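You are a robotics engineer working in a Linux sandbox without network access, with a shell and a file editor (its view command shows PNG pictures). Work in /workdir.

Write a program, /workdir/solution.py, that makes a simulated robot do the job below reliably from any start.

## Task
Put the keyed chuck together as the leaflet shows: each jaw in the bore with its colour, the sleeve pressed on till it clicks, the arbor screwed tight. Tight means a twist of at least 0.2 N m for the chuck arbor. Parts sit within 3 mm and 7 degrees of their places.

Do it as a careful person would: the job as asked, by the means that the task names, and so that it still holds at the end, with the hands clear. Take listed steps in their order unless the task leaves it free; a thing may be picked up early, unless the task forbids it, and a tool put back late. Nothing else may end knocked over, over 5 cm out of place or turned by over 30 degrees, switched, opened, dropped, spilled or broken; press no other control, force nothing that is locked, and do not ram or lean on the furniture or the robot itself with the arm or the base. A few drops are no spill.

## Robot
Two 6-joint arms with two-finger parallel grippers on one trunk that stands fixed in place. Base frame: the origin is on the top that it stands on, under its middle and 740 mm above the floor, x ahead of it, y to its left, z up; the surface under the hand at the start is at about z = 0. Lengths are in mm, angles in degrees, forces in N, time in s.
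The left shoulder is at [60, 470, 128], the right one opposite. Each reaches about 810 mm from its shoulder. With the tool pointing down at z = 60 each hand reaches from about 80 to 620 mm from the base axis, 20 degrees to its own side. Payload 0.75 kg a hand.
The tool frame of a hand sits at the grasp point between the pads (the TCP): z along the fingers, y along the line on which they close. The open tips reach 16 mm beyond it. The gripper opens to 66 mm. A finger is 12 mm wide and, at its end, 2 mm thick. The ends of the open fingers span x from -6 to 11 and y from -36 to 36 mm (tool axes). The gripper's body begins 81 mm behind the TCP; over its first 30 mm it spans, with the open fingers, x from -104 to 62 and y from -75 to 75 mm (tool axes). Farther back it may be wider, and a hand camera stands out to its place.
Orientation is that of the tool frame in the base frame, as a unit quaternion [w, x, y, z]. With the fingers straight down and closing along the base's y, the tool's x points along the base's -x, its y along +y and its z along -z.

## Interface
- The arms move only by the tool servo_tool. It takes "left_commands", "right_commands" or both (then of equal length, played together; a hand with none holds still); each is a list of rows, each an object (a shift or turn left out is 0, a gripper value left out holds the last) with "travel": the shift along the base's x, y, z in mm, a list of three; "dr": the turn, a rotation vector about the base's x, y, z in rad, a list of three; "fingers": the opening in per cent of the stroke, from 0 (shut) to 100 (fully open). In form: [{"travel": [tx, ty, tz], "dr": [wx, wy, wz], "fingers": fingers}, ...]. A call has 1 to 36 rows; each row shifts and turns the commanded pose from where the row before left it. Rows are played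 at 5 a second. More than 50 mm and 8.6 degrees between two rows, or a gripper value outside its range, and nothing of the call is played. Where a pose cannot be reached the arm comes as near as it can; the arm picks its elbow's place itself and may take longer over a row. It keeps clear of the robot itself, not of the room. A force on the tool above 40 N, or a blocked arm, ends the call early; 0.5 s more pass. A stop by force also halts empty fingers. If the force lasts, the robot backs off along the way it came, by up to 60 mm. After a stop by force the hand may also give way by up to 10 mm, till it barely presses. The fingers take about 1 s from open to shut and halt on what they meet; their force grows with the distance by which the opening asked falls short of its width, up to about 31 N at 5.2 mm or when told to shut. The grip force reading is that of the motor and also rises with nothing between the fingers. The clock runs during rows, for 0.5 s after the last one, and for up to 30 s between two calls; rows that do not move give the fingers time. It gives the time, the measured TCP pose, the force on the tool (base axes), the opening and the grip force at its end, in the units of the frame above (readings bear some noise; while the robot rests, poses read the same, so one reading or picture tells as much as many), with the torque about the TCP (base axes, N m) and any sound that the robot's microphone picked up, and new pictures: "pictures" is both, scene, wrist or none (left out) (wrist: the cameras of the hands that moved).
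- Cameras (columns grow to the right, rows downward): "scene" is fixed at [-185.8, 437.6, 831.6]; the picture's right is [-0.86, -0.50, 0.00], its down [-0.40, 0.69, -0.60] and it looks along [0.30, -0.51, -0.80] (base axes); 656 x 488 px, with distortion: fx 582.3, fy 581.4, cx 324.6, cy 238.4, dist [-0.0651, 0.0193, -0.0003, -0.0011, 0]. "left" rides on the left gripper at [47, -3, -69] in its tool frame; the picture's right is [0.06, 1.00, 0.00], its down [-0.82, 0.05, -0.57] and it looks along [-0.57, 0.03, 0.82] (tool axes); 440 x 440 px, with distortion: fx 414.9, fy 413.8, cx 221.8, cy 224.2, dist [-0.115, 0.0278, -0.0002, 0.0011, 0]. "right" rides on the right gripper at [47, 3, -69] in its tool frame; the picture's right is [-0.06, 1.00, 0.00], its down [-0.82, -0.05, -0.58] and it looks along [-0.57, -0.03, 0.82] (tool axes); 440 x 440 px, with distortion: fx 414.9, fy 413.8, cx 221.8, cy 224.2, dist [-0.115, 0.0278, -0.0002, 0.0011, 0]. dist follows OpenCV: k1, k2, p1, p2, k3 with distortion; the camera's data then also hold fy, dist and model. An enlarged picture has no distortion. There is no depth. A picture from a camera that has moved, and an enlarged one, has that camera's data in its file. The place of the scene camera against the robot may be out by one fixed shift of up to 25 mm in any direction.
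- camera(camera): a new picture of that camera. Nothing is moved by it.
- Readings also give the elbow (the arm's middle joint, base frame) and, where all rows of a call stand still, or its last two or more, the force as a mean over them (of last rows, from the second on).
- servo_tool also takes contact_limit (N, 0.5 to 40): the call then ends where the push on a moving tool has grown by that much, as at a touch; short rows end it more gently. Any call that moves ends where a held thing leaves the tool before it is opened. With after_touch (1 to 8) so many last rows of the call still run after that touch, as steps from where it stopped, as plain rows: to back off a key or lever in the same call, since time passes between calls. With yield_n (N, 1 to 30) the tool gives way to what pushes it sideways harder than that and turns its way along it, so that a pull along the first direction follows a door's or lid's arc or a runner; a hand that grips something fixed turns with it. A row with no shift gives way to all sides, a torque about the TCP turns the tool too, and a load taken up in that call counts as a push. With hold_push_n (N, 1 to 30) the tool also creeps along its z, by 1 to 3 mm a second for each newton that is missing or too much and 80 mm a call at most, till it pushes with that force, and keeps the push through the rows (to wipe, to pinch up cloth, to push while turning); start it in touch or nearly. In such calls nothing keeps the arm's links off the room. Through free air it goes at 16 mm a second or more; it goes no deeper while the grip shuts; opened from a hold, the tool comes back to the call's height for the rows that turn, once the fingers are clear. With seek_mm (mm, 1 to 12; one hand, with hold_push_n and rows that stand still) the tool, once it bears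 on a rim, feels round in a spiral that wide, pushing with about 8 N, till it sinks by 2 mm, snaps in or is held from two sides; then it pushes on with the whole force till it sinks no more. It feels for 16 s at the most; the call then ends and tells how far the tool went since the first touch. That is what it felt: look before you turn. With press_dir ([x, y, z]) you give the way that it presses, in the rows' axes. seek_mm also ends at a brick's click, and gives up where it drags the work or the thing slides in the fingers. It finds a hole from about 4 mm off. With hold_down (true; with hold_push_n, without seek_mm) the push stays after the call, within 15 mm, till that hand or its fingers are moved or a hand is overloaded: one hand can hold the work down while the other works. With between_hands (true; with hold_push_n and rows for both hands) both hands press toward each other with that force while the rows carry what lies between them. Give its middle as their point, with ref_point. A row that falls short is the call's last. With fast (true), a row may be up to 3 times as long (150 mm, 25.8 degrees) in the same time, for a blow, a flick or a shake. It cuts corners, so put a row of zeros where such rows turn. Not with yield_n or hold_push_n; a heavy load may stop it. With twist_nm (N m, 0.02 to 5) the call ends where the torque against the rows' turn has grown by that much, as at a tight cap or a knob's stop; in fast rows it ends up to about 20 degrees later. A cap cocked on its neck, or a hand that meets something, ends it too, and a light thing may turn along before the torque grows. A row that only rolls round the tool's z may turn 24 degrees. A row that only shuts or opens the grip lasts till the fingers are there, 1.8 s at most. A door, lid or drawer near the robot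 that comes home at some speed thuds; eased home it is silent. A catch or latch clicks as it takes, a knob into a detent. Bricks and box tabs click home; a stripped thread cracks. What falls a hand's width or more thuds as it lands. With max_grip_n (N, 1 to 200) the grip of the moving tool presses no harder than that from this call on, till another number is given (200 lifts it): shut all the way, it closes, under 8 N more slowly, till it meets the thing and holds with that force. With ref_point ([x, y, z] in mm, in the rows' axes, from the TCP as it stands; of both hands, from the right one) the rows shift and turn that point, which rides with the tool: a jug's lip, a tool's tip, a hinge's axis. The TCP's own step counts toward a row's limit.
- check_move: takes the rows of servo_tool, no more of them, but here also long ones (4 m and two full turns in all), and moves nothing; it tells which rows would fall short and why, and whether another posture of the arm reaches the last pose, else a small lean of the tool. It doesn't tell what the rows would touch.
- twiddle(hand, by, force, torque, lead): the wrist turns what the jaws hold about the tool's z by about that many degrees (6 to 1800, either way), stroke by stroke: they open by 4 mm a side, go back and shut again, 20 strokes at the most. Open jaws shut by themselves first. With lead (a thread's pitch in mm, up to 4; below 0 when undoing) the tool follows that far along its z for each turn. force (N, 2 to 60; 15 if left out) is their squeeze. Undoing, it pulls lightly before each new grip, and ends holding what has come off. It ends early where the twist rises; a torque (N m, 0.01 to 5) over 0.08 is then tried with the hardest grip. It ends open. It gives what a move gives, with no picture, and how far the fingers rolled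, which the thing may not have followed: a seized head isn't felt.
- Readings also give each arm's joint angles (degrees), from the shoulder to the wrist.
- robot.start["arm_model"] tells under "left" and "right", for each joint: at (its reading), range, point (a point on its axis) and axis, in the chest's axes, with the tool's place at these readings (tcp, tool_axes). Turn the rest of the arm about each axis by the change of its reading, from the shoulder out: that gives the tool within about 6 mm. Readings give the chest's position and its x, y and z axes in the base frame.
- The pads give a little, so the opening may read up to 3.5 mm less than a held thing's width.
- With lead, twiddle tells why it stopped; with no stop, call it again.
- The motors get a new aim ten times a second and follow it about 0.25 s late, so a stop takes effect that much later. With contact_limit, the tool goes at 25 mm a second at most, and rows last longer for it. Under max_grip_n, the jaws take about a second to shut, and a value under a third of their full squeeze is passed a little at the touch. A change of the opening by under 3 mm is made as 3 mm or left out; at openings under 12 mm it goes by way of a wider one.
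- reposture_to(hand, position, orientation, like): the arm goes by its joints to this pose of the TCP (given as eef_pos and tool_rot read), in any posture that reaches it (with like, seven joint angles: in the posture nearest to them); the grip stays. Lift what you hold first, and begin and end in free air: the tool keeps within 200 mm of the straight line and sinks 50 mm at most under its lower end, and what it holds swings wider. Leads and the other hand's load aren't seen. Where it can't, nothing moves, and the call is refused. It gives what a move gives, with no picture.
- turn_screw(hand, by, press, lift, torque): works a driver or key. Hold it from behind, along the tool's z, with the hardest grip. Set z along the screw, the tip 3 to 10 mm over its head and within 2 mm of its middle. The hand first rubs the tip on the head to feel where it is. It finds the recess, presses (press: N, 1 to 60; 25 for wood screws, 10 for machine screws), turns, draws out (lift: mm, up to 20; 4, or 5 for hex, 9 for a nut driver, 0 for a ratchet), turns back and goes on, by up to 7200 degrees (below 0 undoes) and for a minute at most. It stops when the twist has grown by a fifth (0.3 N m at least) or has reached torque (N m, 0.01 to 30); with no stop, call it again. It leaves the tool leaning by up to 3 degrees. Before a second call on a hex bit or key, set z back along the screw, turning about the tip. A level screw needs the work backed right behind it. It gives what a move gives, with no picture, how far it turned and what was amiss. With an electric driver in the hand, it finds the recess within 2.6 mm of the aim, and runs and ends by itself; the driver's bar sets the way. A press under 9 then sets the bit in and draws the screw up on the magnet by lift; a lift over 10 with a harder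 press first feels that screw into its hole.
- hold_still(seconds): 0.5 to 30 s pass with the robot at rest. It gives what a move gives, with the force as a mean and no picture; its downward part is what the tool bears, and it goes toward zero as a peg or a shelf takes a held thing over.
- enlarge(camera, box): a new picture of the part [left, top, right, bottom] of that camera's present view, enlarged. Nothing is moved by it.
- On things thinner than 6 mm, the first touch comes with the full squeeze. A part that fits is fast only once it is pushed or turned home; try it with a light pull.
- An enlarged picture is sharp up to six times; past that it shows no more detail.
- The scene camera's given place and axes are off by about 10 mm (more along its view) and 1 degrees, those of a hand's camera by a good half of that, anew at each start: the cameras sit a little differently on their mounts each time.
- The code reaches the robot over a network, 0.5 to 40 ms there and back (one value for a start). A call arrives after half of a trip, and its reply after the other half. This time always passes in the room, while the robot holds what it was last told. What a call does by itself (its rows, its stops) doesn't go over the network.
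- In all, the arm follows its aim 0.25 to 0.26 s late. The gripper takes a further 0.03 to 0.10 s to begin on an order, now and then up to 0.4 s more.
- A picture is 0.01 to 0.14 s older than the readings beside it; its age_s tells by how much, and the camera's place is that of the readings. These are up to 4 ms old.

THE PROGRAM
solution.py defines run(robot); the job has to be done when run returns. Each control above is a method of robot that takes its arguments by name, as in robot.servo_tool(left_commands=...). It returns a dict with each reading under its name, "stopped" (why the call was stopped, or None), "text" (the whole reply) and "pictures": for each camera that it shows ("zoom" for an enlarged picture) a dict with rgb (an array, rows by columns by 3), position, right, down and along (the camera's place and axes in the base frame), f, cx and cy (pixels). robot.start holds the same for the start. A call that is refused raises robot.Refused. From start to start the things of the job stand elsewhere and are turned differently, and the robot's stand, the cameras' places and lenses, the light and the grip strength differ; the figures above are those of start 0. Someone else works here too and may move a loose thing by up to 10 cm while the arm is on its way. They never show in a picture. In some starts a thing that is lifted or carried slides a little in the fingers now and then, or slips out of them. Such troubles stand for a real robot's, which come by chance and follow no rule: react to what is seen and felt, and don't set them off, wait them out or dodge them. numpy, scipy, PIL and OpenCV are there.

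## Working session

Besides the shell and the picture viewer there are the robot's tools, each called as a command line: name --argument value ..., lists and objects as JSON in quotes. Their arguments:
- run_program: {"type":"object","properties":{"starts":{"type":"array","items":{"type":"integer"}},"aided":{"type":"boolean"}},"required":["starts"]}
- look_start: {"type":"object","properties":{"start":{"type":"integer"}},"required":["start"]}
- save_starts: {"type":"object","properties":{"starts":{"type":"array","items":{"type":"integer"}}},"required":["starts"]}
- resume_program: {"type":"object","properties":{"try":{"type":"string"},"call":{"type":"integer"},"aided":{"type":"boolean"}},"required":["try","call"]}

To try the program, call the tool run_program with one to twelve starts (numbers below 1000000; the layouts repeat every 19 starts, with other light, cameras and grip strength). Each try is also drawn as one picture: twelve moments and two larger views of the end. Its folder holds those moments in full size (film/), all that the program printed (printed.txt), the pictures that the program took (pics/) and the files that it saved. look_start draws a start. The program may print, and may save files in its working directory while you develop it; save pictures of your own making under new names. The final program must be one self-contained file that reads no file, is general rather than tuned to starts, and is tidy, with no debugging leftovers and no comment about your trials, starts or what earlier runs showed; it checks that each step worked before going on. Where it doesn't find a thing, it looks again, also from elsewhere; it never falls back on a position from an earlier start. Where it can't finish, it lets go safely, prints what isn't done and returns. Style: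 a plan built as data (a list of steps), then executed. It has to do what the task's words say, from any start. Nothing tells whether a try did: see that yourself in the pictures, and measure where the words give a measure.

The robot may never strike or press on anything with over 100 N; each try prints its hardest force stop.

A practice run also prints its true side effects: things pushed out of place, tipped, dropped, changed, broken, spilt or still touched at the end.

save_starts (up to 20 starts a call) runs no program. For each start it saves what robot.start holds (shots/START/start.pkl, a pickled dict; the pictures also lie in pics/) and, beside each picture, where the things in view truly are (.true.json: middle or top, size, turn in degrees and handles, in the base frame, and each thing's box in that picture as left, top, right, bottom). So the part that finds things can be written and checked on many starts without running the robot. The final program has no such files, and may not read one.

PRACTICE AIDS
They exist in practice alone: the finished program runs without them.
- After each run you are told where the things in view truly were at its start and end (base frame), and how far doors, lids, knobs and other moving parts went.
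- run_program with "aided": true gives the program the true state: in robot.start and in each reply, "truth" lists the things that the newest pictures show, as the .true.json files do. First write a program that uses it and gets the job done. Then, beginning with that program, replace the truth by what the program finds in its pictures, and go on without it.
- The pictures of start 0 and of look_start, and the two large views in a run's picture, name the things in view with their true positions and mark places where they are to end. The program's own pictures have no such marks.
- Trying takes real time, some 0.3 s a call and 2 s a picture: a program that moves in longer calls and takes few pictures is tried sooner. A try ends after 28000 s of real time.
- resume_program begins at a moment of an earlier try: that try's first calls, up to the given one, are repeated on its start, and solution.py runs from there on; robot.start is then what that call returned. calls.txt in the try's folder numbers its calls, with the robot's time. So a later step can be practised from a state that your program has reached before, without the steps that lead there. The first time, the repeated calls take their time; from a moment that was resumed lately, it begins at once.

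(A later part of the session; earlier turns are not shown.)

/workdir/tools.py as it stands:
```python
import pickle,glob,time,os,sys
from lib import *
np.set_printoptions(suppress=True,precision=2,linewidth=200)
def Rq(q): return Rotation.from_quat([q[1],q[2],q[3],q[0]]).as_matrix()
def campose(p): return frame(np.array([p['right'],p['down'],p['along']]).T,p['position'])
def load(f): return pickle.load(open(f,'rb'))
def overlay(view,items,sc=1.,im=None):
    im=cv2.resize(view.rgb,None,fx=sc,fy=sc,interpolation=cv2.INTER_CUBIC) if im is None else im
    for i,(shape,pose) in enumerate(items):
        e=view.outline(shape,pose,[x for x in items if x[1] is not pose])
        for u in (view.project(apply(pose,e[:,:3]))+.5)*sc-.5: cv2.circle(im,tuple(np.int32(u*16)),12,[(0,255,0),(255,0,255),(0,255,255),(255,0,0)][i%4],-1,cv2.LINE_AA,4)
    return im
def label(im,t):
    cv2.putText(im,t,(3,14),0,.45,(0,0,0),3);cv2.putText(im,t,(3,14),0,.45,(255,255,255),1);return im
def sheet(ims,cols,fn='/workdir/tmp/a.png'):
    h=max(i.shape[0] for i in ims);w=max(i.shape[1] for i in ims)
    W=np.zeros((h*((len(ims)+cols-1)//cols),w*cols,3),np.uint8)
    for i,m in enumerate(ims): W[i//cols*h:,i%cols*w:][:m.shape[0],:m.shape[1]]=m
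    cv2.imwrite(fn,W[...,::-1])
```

```bash
cd /workdir; cat src/g_world.py
```

```text
# ---------------------------------------------------------------- the parts, their grasps and their ways into the chuck

Grasp = collections.namedtuple('Grasp', 'pose site width cost final')


def grasps_at(sites, width, depths, final=True, extra=0, best=8, aside=2.5, step=7.5):
    """Grasps about sites whose y is the line of closing, at all pitches, with the site at several spots on the pads.

    At a pitch of 35, the camera looks down the site's z. Only a `final` grasp will do for fitting the part.
    """
    return [Grasp(site @ turn(Y, pitch) @ DOWN @ shift(-x, 0, -depth), site[:3, 3], width,
                  extra + final * min(abs(pitch - best) / 30, 2) ** 2 + abs(x) / 4 + (depth - depths[0]) / 2, final)
            for site in sites for pitch in np.arange(180, -180, -step) for depth in depths for x in (0, -aside, aside)]


def jaw_grasps():
    grasps = grasps_at([shift(0, 0, 48)], 9, (10, 13.5)) + grasps_at([shift(0, 0, 46)], 9, (14.5,), extra=5, aside=3.5)
    slants = [angle(grasp.pose[:3, :3] @ (-.51, 0, .86), -Z) for grasp in grasps]
    grasps = [grasp._replace(cost=grasp.cost + 3 * ramp(slant, 22, 4) + 2 * (slant > 48)) for grasp, slant in zip(grasps, slants)]
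    askew = [shift(0, 0, z) @ turn(X, skew) for z in (14, 30, 46) for skew in (-20, 0, 20)]
    return grasps + grasps_at(askew, 10, (14,), False, 4, aside=3.5, step=15)


def half_grasps():
    def wall(roll):
        return [turn(Z, at) @ shift(22.7, 0, 6.5) @ turn(Y, 7 + roll) @ turn(Z, flip) for at in range(-75, 76, 15) for flip in (-90, 90)]

    across = [shift(2.5, 0, 6) @ turn(Z, flip) for flip in (0, 180)]
    askew = [shift(1.2, 0, 6) @ turn(Z, flip + skew) for flip in (0, 180) for skew in (-9, 9)]
    faces = [turn(Z, at) @ shift(22.7, 0, 5) @ turn(X, flip) for at in (-76, 76) for flip in (-90, 90)]
    return (grasps_at(across, 49, (12, 13.5)) + grasps_at(askew, 49, (12.5,), extra=2) + grasps_at(faces, 10, (12, 14), False, 3)
            + grasps_at(wall(0), 3.8, (13,), False, 1.5, step=10) + grasps_at(wall(-15) + wall(15), 4.2, (13,), False, 5, step=12))


def arbor_grasps():
    faces = [shift(9.5, 0, 22) @ turn(Y, 90) @ turn(Z, flip) for flip in (-90, 90)]
    return (grasps_at([shift(0, 0, 22)], 26, (8, 11, 13.5), best=35) + grasps_at([shift(0, 0, 40)], 12, (11, 13.5), False, 2, step=12)
            + grasps_at(faces, 16, (13.5,), False, 3, step=180))


class Part:
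    """A loose part. `seats` are its places in the body's frame; `way` gives its offsets from a seat, far to near.

    It is aimed to within `play`, pushed in with `push`, and may stop `short` of the way's end.
    """

    def __init__(self, name, kind, shape, grasps, seats, way, play, push, short=2, force=200, side='left'):
        self.name, self.kind, self.shape, self.grasps, self.seats, self.way = name, kind, shape, grasps, seats, way
        self.play, self.push, self.short, self.force, self.side = play, push, short, force, side
        self.pose, self.seat, self.on_body, self.fast = None, None, None, False
        self.leads, self.last_y = [], 245 * SIDES[side]
        self.spins = np.array([turn(Z, spin) for spin in (range(0, 360, 10) if shape.round else [0])])

    def middle(self):
        return apply(self.pose, self.shape.middle)

    def astray(self):
        """How far the part is from its seat, in mm and degrees."""
        off = inv(self.seat) @ self.on_body
        return norm(apply(off, self.shape.middle) - self.shape.middle), angle(off[:3, 2], Z) if self.shape.round else gap(off, np.eye(4))[1]


def nut_seats(yaw):
    return [shift(0, 0, COLLAR) @ turn(Z, yaw + side) for side in (0, 180)]


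def make_parts():
    parts = []
    for colour, azimuth in BORES.items():
        seat = turn(Z, azimuth) @ shift(BORE_RADIUS, 0, COLLAR) @ turn(Y, BORE_LEAN) @ shift(0, 0, -33)
        parts.append(Part(colour + ' jaw', 'jaw', jaw_shape(colour), jaw_grasps(), [seat],
                          [shift(6, 0, 49), shift(.6, 0, 37), shift(0, 0, 16)], 1, 5, short=4))
    for name in ('first nut half', 'second nut half'):
        parts.append(Part(name, 'half', HALF, half_grasps(), nut_seats(0),
                          [shift(17, 0, 25), shift(14, 0, 2.5), shift(1, 0, 1.5)], .9, 5, force=12))
    parts.append(Part('sleeve', 'sleeve', SLEEVE, grasps_at([shift(0, 0, 26)], 55, (9,), best=22), [shift(0, 0, FLANGE + .5)],
                      [shift(0, 0, 49), shift(0, 0, 18.5), shift(0, 0, 5)], .7, 12, short=3, side='right'))
    parts.append(Part('back ring', 'ring', RING, grasps_at([shift(0, 0, 2.5)], 32, (13.5, 15), best=15), [shift(0, 0, SHOULDER)],
                      [shift(0, 0, 16), shift(0, 0, 6.5), shift(0, 0, 1.5)], .5, 8, side='right'))
    parts.append(Part('arbor', 'arbor', ARBOR, arbor_grasps(), [shift(0, 0, SPIGOT - 13.7)],
                      [shift(0, 0, 28), shift(0, 0, 16.5), shift(0, 0, 7.5)], .5, 6, side='right'))
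    return parts


# How a part that has been let go may lie off its seat.
STRAYS = {
    'jaw': [shift(0, 0, z) for z in range(0, 31, 3)],
    'half': [shift(x, y, 0) @ turn(Z, yaw) for x, y, yaw in lattice((-1, 2, 5, 8), (-3, 0, 3), (-12, 0, 12))],
    'sleeve': [shift(0, 0, z) for z in range(0, 21, 4)],
    'ring': [shift(0, 0, z) for z in (0, 2.5, 5)],
    'arbor': [shift(0, 0, z) for z in range(0, 16, 3)],
}


def column(profile):
    top = max(z for _, z in profile)
    return Shape([], [], [Lathe([(0, 0), *profile, (0, top)])], (0, 0, top / 2), np.hypot(profile[0][0], top / 2))


class World:
    """What is known to stand on the table, and the zones round the arms' bases that the robot keeps its hands out of."""

    def __init__(self):
        self.parts, self.body = make_parts(), None
        post, base = column([(52, 0), (52, 42), (36, 42), (36, 120), (12, 330)]), column([(104, 0), (104, 18), (66, 18), (66, 170)])
        self.fixed = {'post': (post, np.eye(4)), 'left base': (base, shift(60, 470, 0)), 'right base': (base, shift(60, -470, 0))}
        self.zones = [(column([(113, 0), (113, 82), (60, 100)]), shift(60, 470 * side, 0)) for side in SIDES.values()]

    def part(self, name):
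        return next(part for part in self.parts if part.name == name)

    def halves(self):
        return [part for part in self.parts if part.kind == 'half']

    def move_body(self, pose):
        self.body = pose
        for part in self.parts:
            if part.on_body is not None:
                part.pose = pose @ part.on_body

    def fitted(self, body):
        return [(part.shape, body @ part.on_body) for part in self.parts if part.on_body is not None]

    def things(self, *skip):
        body = [(BODY, self.body)] if self.body is not None and BODY not in skip else []
        fixed = [thing for thing in self.fixed.values() if thing[0] not in skip]
        return [*fixed, *body, *((p.shape, p.pose) for p in self.parts if p.pose is not None and p not in skip)]

    def holders(self, part):
        """The poses in which a part stands in the holes, or on the peg, of the boards."""
        spots = {'jaw': [('left board', (x, 45, 9)) for x in (-55, 0, 55)], 'ring': [('right board', (48, -40, 17))],
                 'arbor': [('right board', (10, 45, 11))]}
        return [self.fixed[board][1] @ shift(spot) for board, spot in spots.get(part.kind, ())]

    def free_spot(self, side, part):
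        """A flat place on one side, on the table or on a board, with as much room round it as can be had."""
        spots = lattice(np.arange(130, 291, 10), side * np.arange(120, 381, 10), (0, 9))
        ground, air = rings((1, 3), (14, 3), (26, 3), (36, 3), pitch=9), rings((20, 26), (40, 26), (60, 26), pitch=14)
        flat = np.abs(self.clearance(spots[:, None] + ground, part) - 3).max(1) < 1
        room = self.clearance(spots[:, None] + air, part).min(1)
        return spots[(100 * flat + np.minimum(room, 17) - norm(spots - (205, 260 * side, 0), axis=1) / 15).argmax()]

    def clearance(self, points, *skip, far=25, zones=()):
        """Each point's distance from the table and from the things on it, up to `far`."""
        flat = points.reshape(-1, 3)
        clear = np.minimum(flat[:, 2], far)
        for shape, pose in (*self.things(*skip), *zones):
            offset = flat - apply(pose, shape.middle)
            near = np.flatnonzero(np.einsum('ij,ij->i', offset, offset) < (shape.reach + far) ** 2)
            if len(near):
                clear[near] = np.minimum(clear[near], shape.distance(apply(inv(pose), flat[near])))
        return clear.reshape(points.shape[:-1])

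    def room(self, poses, points, *skip, zones=()):
        """The least clearance of the points when carried to each of a stack of poses."""
        least = [self.clearance(points @ np.swapaxes(some[:, :3, :3], 1, 2) + some[:, None, :3, 3], *skip, zones=zones).min(1)
                 for some in np.array_split(poses, 1 + len(poses) // 400) if len(some)]
        return np.concatenate([np.zeros(0), *least])

    def hand_room(self, poses, width, *skip):
        """Clearance of a hand at each pose; its bulk is kept farther off than its fingers."""
        fingers, bulk = (self.room(poses, points, *skip, zones=self.zones) for points in hand_points(round(width)))
        return np.minimum(fingers, bulk - 3)

    def load_room(self, hand, poses, width):
        """Clearance of a hand, together with what it holds, at each pose."""
        room = self.hand_room(poses, width)
        return room if hand.held is None else np.minimum(room, self.room(poses @ hand.hold, hand.held.shape.points))

    def grounded(self, part, pose):
        """The pose, laid flat if it nearly is, and raised or lowered onto what bears the part."""
        for held in self.holders(part):
            if gap(pose, held)[0] < 4 and angle(pose[:3, 2], Z) < 8:
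                return shift(0, 0, held[2, 3] - pose[2, 3]) @ frame(align(pose[:3, 2], Z)[:3, :3] @ pose[:3, :3], pose[:3, 3])
        up = Z * np.sign(pose[2, 2])
        if angle(pose[:3, 2], up) < 6:
            middle = apply(pose, part.shape.middle)
            pose = shift(middle) @ align(pose[:3, 2], up) @ shift(-middle) @ pose
        rises = np.arange(-5, 5.1, .25)
        free = self.room(np.array([shift(0, 0, rise) @ pose for rise in rises]), part.shape.points, part) > -.2
        return shift(0, 0, rises[free.argmax()]) @ pose if free.any() and not free[0] else pose

    def merit(self, part, match):
        """The quality of a match, less for a pose that floats above, or sinks into, whatever could bear it."""
        points = apply(match.pose, part.shape.points)
        clear = self.clearance(points, part)
        if part.kind in ('jaw', 'arbor') and match.pose[2, 2] > .7:
            clear = np.where(part.shape.points[:, 2] < 24, np.maximum(clear, 0), clear)
        return quality(match) * (1 - .5 * ramp(abs(clear.min()), 2.5, 8))


# ---------------------------------------------------------------- planning

NEVER = 1e6


def pose_costs(world, hand, poses, widths, *skip, need=.8):
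    """What it costs to have the hand at each pose with its fingers at each of the widths.

    `need` is the least room that will do, in mm for the hand and in degrees for the joints.
    """
    q = hand.joints(poses)
    margin = hand.margin(q)
    cost = np.where((margin > need) & (poses[:, 2, 2] < -.3), 6 * ramp(margin, 5, -5) + hand.misgivings(q), NEVER)
    for width in widths:
        live = np.flatnonzero(cost < NEVER)
        room = world.hand_room(poses[live], width, *skip)
        cost[live] += np.where(room > need, 16 * ramp(room, 4, -4) ** 2 + ramp(room, 12, 0), NEVER)
    return cost / len(widths)


def opening(width):
    return min(width + 13, STROKE)


def upright_frame(part, pose):
    """The same pose of a round part, spun so that its own y lies level."""
    if not part.shape.round or abs(pose[2, 2]) > .9999:
        return pose
    return pose @ turn(Z, heading(pose[2, :2]))


def reach_costs(world, hand, part, pose, grasps, need=.4):
    """For each grasp, the cost of taking or leaving the part lying in this pose, and the best pose of the grip."""
    spun = upright_frame(part, pose) @ part.spins
    grips = (spun[None] @ np.array([grasp.pose for grasp in grasps])[:, None]).reshape(-1, 4, 4)
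    widths, cost = np.repeat([grasp.width for grasp in grasps], len(spun)), np.full(len(grips), NEVER)
    for width in {part.grasps[0].width} if part.kind == 'jaw' and pose[2, 2] > .9 else set(widths):
        live = np.flatnonzero((widths == width) & (np.abs(grips[:, 2, 1]) < .75) & (grips[:, 2, 2] < -.5))
        cost[live] = pose_costs(world, hand, grips[live], (opening(width), width), part, need=need)
        live = live[cost[live] < NEVER / 9]
        cost[live] += pose_costs(world, hand, grips[live] @ shift(0, 0, -30), (opening(width),), part, need=need) / 2
    cost = (cost + 3 * (1 + grips[:, 2, 2]) + 4 * grips[:, 2, 1] ** 2).reshape(len(grasps), -1)
    return cost.min(1), grips.reshape(len(grasps), -1, 4, 4)[np.arange(len(grasps)), cost.argmin(1)]


def free_seats(world, part):
    return [seat for seat in part.seats if not any(other.seat is not None and other is not part and other.kind == part.kind
                                                   and np.allclose(other.seat, seat) for other in world.parts)]


def seat_costs(world, hand, part, grasps, need=.3):
    """For each grasp, the cost of bringing the part into the chuck, with the best seat and spin."""
    options = [(seat, spin) for seat in free_seats(world, part) for spin in part.spins]
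    holds = np.array([grasp.pose for grasp in grasps])[:, None]
    cost = np.repeat([0 if grasp.final else NEVER for grasp in grasps], len(options)).astype(float)
    width = next((grasp.width for grasp in grasps if grasp.final), 0)
    twin = world.halves() if part.kind == 'half' else []
    for offset, back, extra in ((part.way[-1], 0, 4), (part.way[-1], 25, 4), (part.way[0], 0, 0)):
        poses = (np.array([world.body @ seat @ offset @ spin for seat, spin in options])[None] @ holds).reshape(-1, 4, 4)
        live = np.flatnonzero(cost < NEVER / 9)
        cost[live] += pose_costs(world, hand, poses[live] @ shift(0, 0, -back), (width + extra,), part, *twin, need=need) / 2
    cost += 3 * (1 + poses[:, 2, 2]) + np.abs(hand.joints(poses)[:, 5]) / 150
    cost = cost.reshape(len(grasps), -1)
    return cost.min(1), [options[k] for k in cost.argmin(1)]


def choose_nut_seats(world, hands):
    """Turns the split of the nut from its place as little as it takes for the hands to bring both halves."""
    half, options = copy.copy(world.halves()[0]), []
    grasps = [grasp for grasp in half.grasps if grasp.final and grasp.pose[2, 2] < -.75]
    for yaw in (0, 15, -15, 30, -30, 45, -45, 60, -60):
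        if options and min(options)[0] < abs(yaw) / 6 + 3:
            break
        cost = abs(yaw) / 6
        for seat in nut_seats(yaw):
            half.seats = [seat]
            cost += (seat_costs(world, hands[half.side], half, grasps)[0] + [grasp.cost for grasp in grasps]).min()
        options.append((cost, yaw))
    for half in world.halves():
        half.seats = nut_seats(min(options)[1])


def resting_places(world, hand, part):
    """Poses in which a part can be laid down on the hand's side of the table."""
    ups = {'jaw': [X], 'half': [Z, -X], 'sleeve': [Z, X], 'ring': [Z], 'arbor': [X]}[part.kind]
    spot, taken = world.free_spot(hand.side, part), [other.pose for other in world.parts if other.pose is not None]
    holes = [hole for hole in world.holders(part) if part.kind == 'jaw' and all(gap(hole, other)[0] > 15 for other in taken)]
    poses = sum(ways_to_lie(part.shape, [(up, 0) for up in ups], 30), [])
    return holes + [shift(spot - apply(pose, part.shape.middle) * (1, 1, 0)) @ pose for pose in poses]


Move = collections.namedtuple('Move', 'cost hand grasp grip rest')


def takings(world, hands, part):
    """Each hand's easiest way to take a part, whatever is to follow."""
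    for hand in hands:
        cost, grips = reach_costs(world, hand, part, part.pose, part.grasps, 0)
        k = (cost + [grasp.cost for grasp in part.grasps]).argmin()
        yield Move(cost[k] + part.grasps[k].cost, hand, part.grasps[k], grips[k], None)


def best_move(world, hands, part):
    """How to take a part next: for the chuck at once or, where that is awkward, to be laid down at `rest` first."""
    detour, grasps, moves, able = 7, part.grasps, [], []
    own = np.array([grasp.cost for grasp in grasps])
    for hand in hands:
        now, grips = reach_costs(world, hand, part, part.pose, grasps)
        if now.min() < NEVER / 9:
            now, later = now + own + 3 * (hand.side * part.middle()[1] < 0), seat_costs(world, hand, part, grasps)[0]
            k = (now + later).argmin()
            moves.append(Move((now + later)[k], hand, grasps[k], grips[k], None))
            able.append((hand, now, grips, later))
    for hand, now, grips, later in able:
        if min(move.cost for move in moves) < min(now) + min(own + later) + detour:
            break
        places = resting_places(world, hand, part)
        reach = np.array([reach_costs(world, hand, part, place, grasps)[0] for place in places])
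        value = (reach + own + later).min(1)
        for _ in range(2):
            value = np.minimum(value, (reach + own + (reach + value[:, None]).min(0)).min(1) + detour)
        total = now + reach + value[:, None] + detour
        j, k = np.unravel_index(total.argmin(), total.shape)
        moves.append(Move(total[j, k], hand, grasps[k], grips[k], places[j]))
    moves = [move for move in moves if move.cost < NEVER / 9]
    if not moves:
        raise Trouble('no hand can bring the %s to its place' % part.name)
    return min(moves, key=lambda move: move.cost)


def best_orbit(world, hands, centre, depth, widths, skip, sweeps, bias=np.zeros_like):
    """The hand, and its grips from first to last in the frame of `centre`, for turning something about that frame's z.

    `sweeps` lists turns in degrees with what each costs; `bias` gives the cost of beginning at each azimuth.
    """
    azimuths, leans, options = np.arange(0, 360, 5), np.arange(-40, 41, 5), []

    def grip(azimuth, lean):
        return turn(Z, azimuth) @ turn(Y, lean) @ DOWN @ shift(0, 0, -depth)

    poses = centre @ np.array([grip(azimuth, lean) for lean, azimuth in lattice(leans, azimuths)])
    for name, hand in hands.items():
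        cost = (pose_costs(world, hand, poses, widths, *skip, need=.2) + 5 * (1 + poses[:, 2, 2])
                + pose_costs(world, hand, poses @ shift(0, 0, -25), widths[:1], *skip, need=.2) / 2).reshape(len(leans), -1)
        for sweep, extra in sweeps:
            steps = np.int32(np.sign(sweep)) * np.arange(2 + int(abs(sweep) / 5 - .1))
            total = np.max([np.roll(cost, -step, 1) for step in steps], 0) + bias(azimuths) + extra + (hand.side * hand.pose[1, 3] > 370)
            i, k = np.unravel_index(total.argmin(), total.shape)
            options.append((total[i, k], name, leans[i], azimuths[k], sweep))
    cost, name, lean, azimuth, sweep = min(options)
    if cost >= NEVER / 9:
        raise Trouble('no hand can turn round the chuck')
    return hands[name], np.array([grip(azimuth + gone, lean) for gone in np.linspace(0, sweep, 2 + int(abs(sweep) / 7.5))])


def overhead(x, y, z, lean=35):
    """A pose of the grip; with this lean, the camera looks straight down."""
    return shift(x, y, z) @ turn(Y, lean) @ DOWN


def route(world, hand, goal, width=None):
    """Joint waypoints to a pose, backed off and lifted at both ends as far as it takes to pass clear of everything."""
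    width = max(hand.width, width or 0)

    def room(corners):
        """The clearance along a path, and the degrees gone."""
        path = np.vstack([np.linspace(a, b, 2 + int(np.abs(a - b).max() / 2)) for a, b in zip(corners, corners[1:])])
        poses = np.array([hand.pose_at(q) for q in path])
        allowed = hand.margin(path) > min(-1.5, hand.margin(hand.q) - .2)
        return np.where(allowed, world.load_room(hand, poses, width), -NEVER), np.r_[0, np.cumsum(np.abs(np.diff(path, axis=0)).max(1))]

    def free(corners):
        clear, gone = room(corners)
        first, last = (end - 1 - .3 * abs(end) for end in clear[[0, -1]])
        return clear[-1] > -NEVER and (clear >= np.minimum(12, np.minimum(first + gone / 2, last + (gone[-1] - gone) / 2))).all()

    def near(pose):
        return np.clip(hand.joints(pose), JOINT_LOW, JOINT_HIGH)

    def backed_off(pose):
        for distance, way in itertools.product((0, 20, 40, 65), (-pose[:3, 2], Z, pose[:3, 0], -pose[:3, 0])):
            corners = [hand.joints(pose), near(shift(distance * way) @ pose)]
            if room(corners)[0][-1] > 20 and free(corners):
                return hand.pose_at(corners[1])
        return pose

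    if hand.margin(hand.joints(goal)) < -1.5:
        raise Trouble('a pose is out of reach')
    for back, via in itertools.product((False, True), ([], [overhead(180, 180 * hand.side, 270, 20)])):
        ends = [backed_off(pose) if back else pose for pose in (hand.pose, goal)]
        for lift in (0, 15, 30, 50, 75, 105, 140):
            floor = min(pose[2, 3] for pose in ends) + lift
            lifted = [shift(0, 0, max(floor - pose[2, 3], lift / 3)) @ pose for pose in ends if lift]
            corners = [*map(near, ends[:back] + lifted[:1] + via + lifted[1:] + ends[1:1 + back]), hand.joints(goal)]
            if free([hand.q, *corners]):
                return corners
    raise Trouble('no free way for the %s arm' % hand.name)


def viewpoint(world, hand, target, distance, tilt, unlike=(), skip=()):
    """A free pose of the grip that shows the target from about this tilt, and from another side than `unlike`."""
    cameras = np.array([shift(target) @ turn(Z, azimuth) @ turn(Y, lean) @ turn(Z, roll - azimuth - 90) @ DOWN @ shift(0, 0, -distance)
                        for lean in (0, 12, 24, 36, 48) for azimuth in range(0, 360 if lean else 1, 30) for roll in range(0, 360, 30)])
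    poses = cameras @ inv(hand.eye)
    q = hand.joints(poses)
    cost = (np.abs(np.degrees(np.arccos(np.clip(-cameras[:, 2, 2], -1, 1))) - tilt) / 8 + np.abs(q - hand.q).max(1) / 45
            + 2 * (1 + poses[:, 2, 2]) + NEVER * (hand.margin(q) < 2) + 2 * ramp(q[:, 2], 70, 40) + hand.misgivings(q))
    for view in unlike:
        cost += 8 * ramp(norm(cameras[:, :3, 2] - unit(target - view.pose[:3, 3]), axis=1), .6, 0)
    around = target + lattice(*[(-8, 8)] * 2, [4])
    for k in np.argsort(cost)[:60]:
        clear = world.hand_room(poses[k:k + 1], STROKE)[0]
        hidden = sum(shape.hides(apply(inv(pose), around), apply(inv(pose), cameras[k, :3, 3])).sum() for shape, pose in world.things(*skip))
        cost[k] += hidden - 100 + 2 * ramp(clear, 22, 14) if clear > 14 else NEVER
    if cost.min() > 0:
        raise Trouble('no place from which the %s hand can look' % hand.name)
    return poses[cost.argmin()]
```

```bash
cd /workdir; cat src/f_hand.py src/a_base.py; cat devrun.py full.py
```

```text
# ---------------------------------------------------------------- one arm with its gripper and camera

STROKE = 66
REAR_ROOM = {'left': 190, 'right': 114}
DOWN = frame(np.diag([-1., 1, -1]))


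class Trouble(Exception):
    """Something did not go as planned; the step is taken up again from what is seen."""


def read_pose(reply, name):
    w, x, y, z = reply[name + '_tool_rot']
    return frame(Rotation.from_quat([x, y, z, w]).as_matrix(), reply[name + '_eef_pos'])


def camera_pose(picture):
    axes = np.array([picture['right'], picture['down'], picture['along']]).T
    return frame(Rotation.from_matrix(axes).as_matrix(), picture['position'])


class Hand:
    """Works in true poses of the grip, whose frame is tied to the fingertips as the camera sees them.

    A moving joint trails its command by the friction band; `slack` is how far it trails now.
    """
    SPRINGS, BAND = np.radians([260, 260, 300, 55, 55, 30]), np.array([.15, .64, .3, .2, .22, .15])
    SAG = np.array([0, .1, .09, .3, .1, 0])

    def __init__(self, robot, name):
        self.robot, self.name, self.side = robot, name, SIDES[name]
        mount = inv(read_pose(robot.start, name)) @ camera_pose(robot.start['pictures'][name])
        self.model, self.eye = ArmModel(self.side, mount), mount
        self.slack, self.held, self.hold, self.heard, self.balks = np.zeros(6), None, None, '', []
        self.read(robot.start)

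    def read(self, reply):
        self.q = joints_for(self.side, read_pose(reply, self.name))
        self.width, self.reply = reply[self.name + '_width'], reply

    @property
    def pose(self):
        return self.pose_at(self.q)

    def pose_at(self, q):
        return self.model.camera(q) @ inv(self.eye)

    def joints(self, pose):
        return self.model.readings(pose @ self.eye, exact=pose.ndim == 2)

    def margin(self, q):
        """How many degrees keep the joints from their limits, and the upper arm from the wall behind it."""
        rear = -UPPER_ARM[2] * np.sin(np.radians(q[..., :2])).prod(-1)
        return np.minimum(joint_margin(q), (REAR_ROOM[self.name] - rear) / 4)

    def reachable(self, pose):
        """The pose, leant about the fingertips as little as it takes to keep the joints within their ranges."""
        tips = apply(pose, 12 * Z)
        poses = np.array([turn(axis, lean, tips) @ pose for lean in range(9) for axis in (Y, self.side * -X, -Y, self.side * X)])
        return poses[(self.margin(self.joints(poses)) > -.6).argmax()]

    def misgivings(self, q):
        """A cost for joint angles near those at which something went wrong."""
        return sum(3 * ramp(np.abs(q - balk).max(-1), 22, 6) for balk in self.balks)

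    def slopes(self, point):
        """Turn (rad) and shift of a point of the grip, per degree of each joint."""
        _, frames, axes = chain(self.side, self.q)
        return twists(shift(apply(self.pose, point)), axes, frames[:, :3, 3])

    def order(self, q):
        """The tool pose to be commanded for the arm to sag to these joint angles."""
        return chain(self.side, q - self.SAG * weight_torques(self.side, q))[0]

    def send(self, commands, fingers=None, **options):
        """Plays joint commands as rows; tells whether all of them were played."""
        rows, last = [], self.order(self.q + self.slack)
        for command in commands:
            pose = self.order(command)
            distance, degrees = gap(pose, last)
            count = 1 + int(max(distance / 49, degrees / 8.4))
            rows += count * [{'travel': ((pose - last)[:3, 3] / count).tolist(), 'dr': (rotvec(pose @ inv(last)) / count).tolist()}]
            last = pose
        if fingers is not None:
            rows[:1] = [{**(rows[0] if rows else {}), 'fingers': float(np.clip(100 * fingers / STROKE, 0, 100))}]
        aim = commands[-1] if len(commands) else self.q + self.slack
        for first in range(0, len(rows), 36):
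            self.read(self.robot.servo_tool(**{self.name + '_commands': rows[first:first + 36]}, pictures='none', **options))
            self.heard += self.reply['text'].lower()
            if self.reply['stopped'] or 'out of reach' in self.reply['text']:
                self.slack = np.zeros(6)
                return False
        self.slack = aim - self.q
        return True

    def play(self, path, pace=35, touching=False, push=None, **options):
        """Follows joint waypoints at `pace` mm a row, allowing for friction. Unless `touching`, the way is to be free.

        `push` is a (force, point of the grip) that builds up on the way.
        """
        steps, start = [self.q], self.q
        if self.margin(np.array(path)).min() < min(-1.6, self.margin(self.q) - .5):
            raise Trouble('a pose is out of reach')
        for goal in path:
            distance, degrees = gap(chain(self.side, steps[-1])[0], chain(self.side, goal)[0])
            count = 1 + int(max(distance, degrees * 5, np.abs(goal - steps[-1]).max() * 5) / pace)
            steps += list(np.linspace(steps[-1], goal, count + 1)[1:])
        if pace > 10 and len(steps) > 2:
            steps[-1:] = [goal + share * (steps[-2] - goal) for share in (.4, .12, 0)]
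        lead, turned, commands = np.zeros(6), self.q, []
        load = np.zeros(6) if push is None else np.degrees(self.slopes(push[1])[3:].T @ push[0]) / 1000 / self.SPRINGS
        for i, q in enumerate(steps[1:], 1):
            moving = np.abs(q - turned) > .04
            lead, turned = np.where(moving, np.sign(q - turned) * self.BAND, lead), np.where(moving, q, turned)
            commands.append(q + lead + load * i / (len(steps) - 1))
        whole = self.send(commands + commands[-1:] * 2 + [goal + load], **options)
        if not touching:
            if not whole:
                self.balks.append(goal)
                raise Trouble('the %s arm was stopped: %s' % (self.name, self.reply['stopped'] or 'out of reach'))
            self.slack = np.clip(self.slack, -self.BAND, self.BAND) / 2 * (np.abs(self.q - start).max() < 3)
        return whole

    def straight(self, *poses, step=8):
        """Joint waypoints along straight lines from here through the poses."""
        path, last = [], self.pose
        for pose in poses:
            count = 1 + int(max(gap(pose, last)) / step)
            path += [self.joints(blend(last, pose, k / count)) for k in range(1, count + 1)]
            last = pose
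        return path

    def miss(self, pose, point):
        return apply(pose, point) - apply(self.pose, point)

    def settle(self, pose, point=(0, 0, 10), within=.6, tries=9, weights=(1, 1, .5)):
        """Nudges the joints till a point of the grip is where the pose puts it; returns how far off it stays.

        A joint that moves at all slips by a little more or less than asked, so as few are moved as will do.
        """
        scale = np.r_[np.degrees([.45] * 3), weights]
        for left in range(tries, -1, -1):
            error = scale * np.r_[rotvec(pose @ inv(self.pose)), self.miss(pose, point)]
            if not left or norm(error[3:]) < within * (1 if left > 3 else 1.5) and norm(error[:3]) < .75:
                return norm(error[3:])
            options, slopes = [], scale[:, None] * self.slopes(point)
            for moved in itertools.islice(itertools.product((0, 1), repeat=6), 1, None):
                some = slopes * moved
                step = np.linalg.solve(some.T @ some + .03 * np.eye(6), some.T @ error)
                options.append((np.sum((error - some @ step) ** 2) + np.sum((.16 * some) ** 2), step.tolist()))
            self.play([self.q + min(options)[1]], pace=9)

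    def relax(self):
        """Takes off whatever push is left."""
        self.send([self.q])

    def take(self, part, grasp, hold):
        self.held, self.grasp, self.hold, self.first_hold, self.clarity = part, grasp, hold, hold, 0

    def lost_hold(self):
        return self.width < max(self.grasp.width - 5, .8)

    def spread(self, width):
        self.send([], fingers=width, max_grip_n=200)

    def squeeze(self, force):
        self.send([], fingers=0, max_grip_n=force)

    def look(self):
        reply = self.robot.camera(camera=self.name)
        picture, self.heard = reply['pictures'][self.name], self.heard + reply['text'].lower()
        view = View(picture, None)
        view.hand, view.picture, view.width = self, picture, self.width
        view.q = joints_for(self.side, camera_pose(picture) @ inv(self.model.mount))
        view.load = self.held and (self.held.shape, self.hold)
        return self.place_view(view)

    def place_view(self, view):
        """Sets a view's pose and covers by what is now known of the arm."""
        view.grip = self.pose_at(view.q)
        view.pose, view.covers = view.grip @ self.eye, [(fingers_shape(view.width), view.grip)]
        return view
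"""Assembles the keyed chuck: jaws, split nut halves, sleeve, back ring and arbor.

Poses are 4 x 4 matrices, lengths are in mm and angles in degrees unless a name says otherwise.
"""
import collections
import contextlib
import copy
import functools
import itertools

import cv2
import numpy as np
from scipy.optimize import least_squares
from scipy.spatial.transform import Rotation

# ---------------------------------------------------------------- rigid motions

X, Y, Z = np.eye(3)
inv = np.linalg.inv
norm = np.linalg.norm


def unit(v):
    return v / (norm(v, axis=-1, keepdims=True) + 1e-12)


def rotation(vector):
    """Rotation matrix of a rotation vector in rad."""
    return cv2.Rodrigues(np.array(vector, float))[0]


def rotvec(matrix):
    return Rotation.from_matrix(matrix[:3, :3]).as_rotvec()


def frame(rot=np.eye(3), at=(0, 0, 0)):
    pose = np.eye(4)
    pose[:3, :3], pose[:3, 3] = rot, at
    return pose


def shift(*offset):
    return frame(at=np.ravel(offset))


def turn(axis, degrees, about=(0, 0, 0)):
    rot = rotation(np.radians(degrees) * np.asarray(axis))
    return frame(rot, about - rot @ about)


def motion(step):
    """The pose of a small step: rotation vector in rad, then shift."""
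    return frame(rotation(step[:3]), step[3:6])


def step_of(pose):
    return np.r_[rotvec(pose), pose[:3, 3]]


def apply(pose, points):
    return np.asarray(points, float) @ pose[:3, :3].T + pose[:3, 3]


def angle(a, b):
    return np.degrees(np.arccos(np.clip(np.dot(unit(a), unit(b)), -1, 1)))


def heading(v):
    return np.degrees(np.arctan2(v[1], v[0]))


def wrap(degrees, period=360):
    return (degrees + period / 2) % period - period / 2


def align(a, b):
    """The smallest turn that takes direction a to direction b."""
    axis = np.cross(a, b)
    return turn(unit(axis) if norm(axis) > 1e-9 else unit(np.cross(a, (1, 2, 3))), angle(a, b))


def blend(a, b, share):
    return frame(rotation(share * rotvec(b @ inv(a))) @ a[:3, :3], a[:3, 3] + share * (b[:3, 3] - a[:3, 3]))


def gap(a, b):
    """Distance and angle between two poses."""
    return norm(a[:3, 3] - b[:3, 3]), np.degrees(norm(rotvec(a @ inv(b))))


def alike(a, b, distance, degrees):
    return gap(a, b)[0] < distance and gap(a, b)[1] < degrees
"dev wrapper: tracing, overlays, checkpoints"
import sys,os,time,pickle,traceback,re
sys.path.insert(0,'/workdir')
import lib
from tools import *
T0=time.time()
class S: f=None;calls=0;nv=0;robot=None;truth=None;clock=0;job=None;cpu=0
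def log(*a):
    print(f'[{S.calls} {S.clock:.0f}s]',*[f'{x:.2f}' if isinstance(x,float) else x for x in a],file=S.f,flush=True)
class Tap:
    def __init__(s,robot): s.r=robot;s.start=robot.start;s.Refused=robot.Refused
    def __getattr__(s,k):
        f=getattr(s.r,k)
        def g(**kw):
            r=f(**kw);S.calls+=1;S.clock=r.get('clock',S.clock)
            if r.get('truth'): S.truth=r['truth']
            if k not in('camera','enlarge'):
                x=[l[:260] for l in r['text'].split('\n') if not re.match('(left_|right_|chest|clock|right joints|left joints|stops so far|stopped in)',l)]
                if x or r['stopped']: log('  !!',r['stopped'] or '',*x)
            return r
        return g
def tr(name,truth=None): return [t for t in (truth or S.truth or []) if name in t['name']]
def pp(p): return f'{p[:3,3].round(1)} t{angle(p[:3,2],Z):.0f}@{heading(p[:3,2]):.0f} x{heading(p[:3,0]):.0f}' if p is not None else 'None'
def gp(p): return f'{p[:3,3].round(1)} lean{angle(p[:3,2],-Z):.0f}@{heading(-p[:3,2]):.0f} y{heading(p[:3,1]):.0f}'
def tb(t):
    b=tr('chuck body')
    if not b: return str(t['centre'])
    return f"{apply(turn(Z,-b[0]['yaw']),np.array(t['centre'])-np.r_[b[0]['centre'][:2],0]).round(1)} y{wrap(t['yaw']-b[0]['yaw']):.0f} t{t.get('tilt',0):.0f}"
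def wrapm(cls,name,after=None,before=None):
    f=getattr(cls,name)
    def g(*a,**k):
        if before: before(*a,**k)
        r=f(*a,**k)
        if after: after(r,*a,**k)
        return r
    setattr(cls,name,g)
def nm(shape):
    for n in('BODY','HALF','SLEEVE','RING','ARBOR','LEAFLET','JAW_BOARD','SLEEVE_BOARD'):
        v=getattr(lib,n)
        if v.reach==shape.reach and len(v.curves)==len(shape.curves): return n
    return 'JAW' if shape.skin else 'FING'
def keep(view,*a,**k):
    S.nv+=1;view.n=S.nv;view.call=S.calls
    pickle.dump(dict(pic=view.picture,q=view.q,hand=view.hand.name,width=view.width,pose=view.pose,grip=view.grip,truth=S.truth,call=S.calls),open(f'v{S.nv:03d}.pkl','wb'))
FITS=[];SENDS=[]
def fitted(m,views,shape,pose,*a,**k):
    who=sys._getframe(2).f_code.co_name
    if who.startswith('find') or who[0]=='<' or who=='scan': return
    note(m,views,shape,pose,who)
def note(m,views,shape,pose,who):
    d=apply(m.pose,shape.middle)-apply(pose,shape.middle)
    log(f'   fit {who} {nm(shape)} v{[v.n for v in views]} sh{m.share:.2f} p{m.paint:.2f} n{m.count} d{d.round(1)} r{np.degrees(rotvec(m.pose@inv(pose))).round(1)}')
    for v in views: FITS.append((v.n,nm(shape),inv(v.pose)@m.pose,who))
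    pickle.dump(FITS,open('fits.pkl','wb'))
def found(ms,chart,shape,poses,covers,merit,*a,**k):
    views=chart.views
    log('   found',nm(shape),*[f'{merit(m):.2f} {apply(m.pose,shape.middle).round()} t{angle(m.pose[:3,2],Z):.0f};' for m in ms[:3]])
    if ms:
        for v in views: FITS.append((v.n,nm(shape),inv(v.pose)@ms[0].pose,'find'))
        pickle.dump(FITS,open('fits.pkl','wb'))
def install():
    wrapm(lib.Hand,'look',keep);wrapm(lib,'fit',fitted);wrapm(lib,'find_part',found)
    wrapm(lib,'find_flat',lambda m,views,shape,*a:log('flat',nm(shape),m.share,pp(m.pose)))
    wrapm(lib,'find_fingers',lambda r,p,mount,w:log('fingers',r[1],step_of(r[0]@inv(mount))*[57,57,57,1,1,1]))
    wrapm(lib,'find_body',lambda m,v,*a:log('   find_body',v.n,m and f'{m.share:.2f} {pp(m.pose)}'))
    wrapm(lib.Calibration,'surprise',lambda r,*a:log('   surprise',r) if r>4 else 0)
    wrapm(lib.Calibration,'new_place',lambda r,c,p:log('   new place',r,pp(p)))
    def b(h,pose,point=(0,0,10),*a,**k): S.m0=h.miss(pose,point);S.c0=S.calls
    wrapm(lib.Hand,'settle',lambda r,h,pose,point=(0,0,10),*a,**k:log('   settle',S.m0.round(1),'->',h.miss(pose,point).round(1),f'{gap(pose,h.pose)[1]:.1f}deg in',S.calls-S.c0),b)
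    wrapm(lib.Hand,'squeeze',lambda r,h,f:log('   squeezed',h.width,h.reply[h.name+'_grip_force'],gp(h.pose),'q',h.q.round()))
    for n in [n for n in vars(lib.Job) if n[0]!='_' and n not in('go','park','look_at','overviews','see_body','see_hold','find_leaflet','update','withdraw','nearer_hand','sweep','body_covers','sight_body','aim','present','approach','examine','slide_in')]:
        wrapm(lib.Job,n,None,lambda j,*a,n=n,**k:log(n,*[getattr(x,'name','') for x in a],f'cpu{time.process_time():.0f}'))
    def sb(h,commands,*a,**k): S.q0=h.q.copy();S.u0=h.slack.copy()
    def sa(r,h,commands,*a,**k):
        if len(commands):
            SENDS.append(dict(h=h.name,q0=S.q0,u0=S.u0,cmd=np.array(commands),q=h.q.copy(),ok=r,who=sys._getframe(3).f_code.co_name,call=S.calls,J=np.delete(h.reply[h.name+'_joint angles'],2),P=lib.read_pose(h.reply,h.name),F=h.reply[h.name+'_contact_force'],T=h.reply[h.name+'_ft_torque']));pickle.dump(SENDS,open('sends.pkl','wb'))
    wrapm(lib.Hand,'send',sa,sb)
    wrapm(lib.Job,'slide_in',lambda r,j,h,near,home,f,*a:log('   slide_in',r,h.miss(home,h.hold[:3,3]).round(1),f'{gap(home,h.pose)[1]:.1f}deg'))
    def T(self,*a): Exception.__init__(self,*a);log('TROUBLE',*a)
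    lib.Trouble.__init__=T
    def stepwrap(step):
        def action(job,*a):
            log('STEP',step.name,f'real{time.time()-T0:.0f}');checkpoint(job,str(S.calls));getattr(job,step.action.__name__)(*a)
        return step._replace(action=action)
    lib.PLAN[:]=[stepwrap(s) for s in lib.PLAN]
    def mv(m,w,hs,part): log('   MOVE',f'{m.cost:.1f}',m.hand.name,gp(m.grip),'w',m.grasp.width,'rest',pp(m.rest),'from',pp(part.pose))
    wrapm(lib,'best_move',mv)
    wrapm(lib,'choose_nut_seats',lambda r,w,h:log('   nut yaw',heading(w.halves()[0].seats[0][:3,0])))
    wrapm(lib,'best_orbit',lambda r,w,hs,c,*a:log('   orbit',r[0].name,gp(c@r[1][0]),'..',gp(c@r[1][-1])))
    wrapm(lib.Job,'inspect',lambda r,j,*ps:[log('   ASTRAY',p.name,*map(float,p.astray()),pp(p.on_body),'true',*[tb(t) for t in tr(TN[p.name])]) for p in ps])
    wrapm(lib.Job,'press',lambda r,*a:log('   pressed',r))
    wrapm(lib.Job,'screw',lambda r,*a:log('   screwed',r))
    wrapm(lib.Job,'__init__',lambda r,j,*a:setattr(S,'job',j))
def begin(robot):
    S.f=open('out.txt','w');S.truth=S.truth0=robot.start.get('truth');install();S.robot=Tap(robot);return S.robot
class P(pickle.Pickler):
    def persistent_id(s,o):
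        if o is S.robot: return 'robot'
        for n in('BODY','HALF','SLEEVE','RING','ARBOR','LEAFLET','JAW_BOARD','SLEEVE_BOARD'):
            if o is getattr(lib,n): return n
    def reducer_override(s,o):
        if isinstance(o,lib.View): return mkview,({k:v for k,v in vars(o).items() if k not in('tone','facing','paints','hand')},),{'hand':o.hand}
        if isinstance(o,lib.Lathe): return lib.Lathe,(o.profile,o.cut)
        return NotImplemented
def mkview(d):
    v=lib.View(d['picture'],d['pose']);v.__dict__.update(d);return v
class AnyGrasp:
    def __new__(c,*a): return lib.Grasp(*a) if len(a)==len(lib.Grasp._fields) else lib.Grasp(*[None]*len(lib.Grasp._fields))
class U(pickle.Unpickler):
    def find_class(s,m,n):
        if n=='Grasp': return AnyGrasp
        return super().find_class(m,n)
    def persistent_load(s,p): return S.robot if p=='robot' else getattr(lib,p)
def checkpoint(job,name):
    for vs in job.overview.values():
        for v in vs: v.__dict__.pop('facing',0);v.__dict__.pop('paints',0)
    P(open(f'ck_{name}.pkl','wb')).dump((job,S.calls,S.nv));log('CHECKPOINT',name)
def restore(path):
    job,S.calls,S.nv=U(open('/workdir/runs/'+path,'rb')).load()
    for old,new in zip(job.world.parts,lib.make_parts()):
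        for k in('shape','grasps','way','force','spins','play','push','short'): setattr(old,k,getattr(new,k))
        for k,v in vars(new).items(): old.__dict__.setdefault(k,v)
    for h in job.hands.values(): h.read(S.robot.start)
    S.job=job
    return job
TN={'red jaw':'red chuck jaw','yellow jaw':'yellow chuck jaw','blue jaw':'blue chuck jaw','first nut half':'split nut half','second nut half':'split nut half','sleeve':'knurled sleeve','back ring':'back ring','arbor':'chuck arbor'}
def seed(job,truth):
    "rough poses from the truth"
    for p in job.world.parts:
        t=tr(TN[p.name],truth)[-1 if 'second' in p.name else 0]
        b=tr('jaw board' if p.side=='left' else 'sleeve board',truth)[0];off=job.world.fixed[p.side+' board'][1][:2,3]-b['centre'][:2]
        R=turn(Z,t['yaw'])@turn(X,t['tilt'])
        p.pose=shift(np.r_[off,0]+t['centre'])@R@shift(-p.shape.middle)
def guard(f):
    def run(robot):
        try: f(begin(robot))
        except Exception:
            log(traceback.format_exc());print(traceback.format_exc()[-120:])
            if S.job: checkpoint(S.job,'fail')
        log('end real',time.time()-T0,'cpu',time.process_time())
    return run

def resume(path,robot):
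    job=restore(path);J=lib.Job;lib.Job=lambda r:job
    for n,v in vars(J).items():
        if n[0]!='_': setattr(lib.Job,n,v)
    lib.run(robot)
import sys; sys.path.insert(0,'/workdir')
from devrun import *
@guard
def run(robot): lib.run(robot)
```

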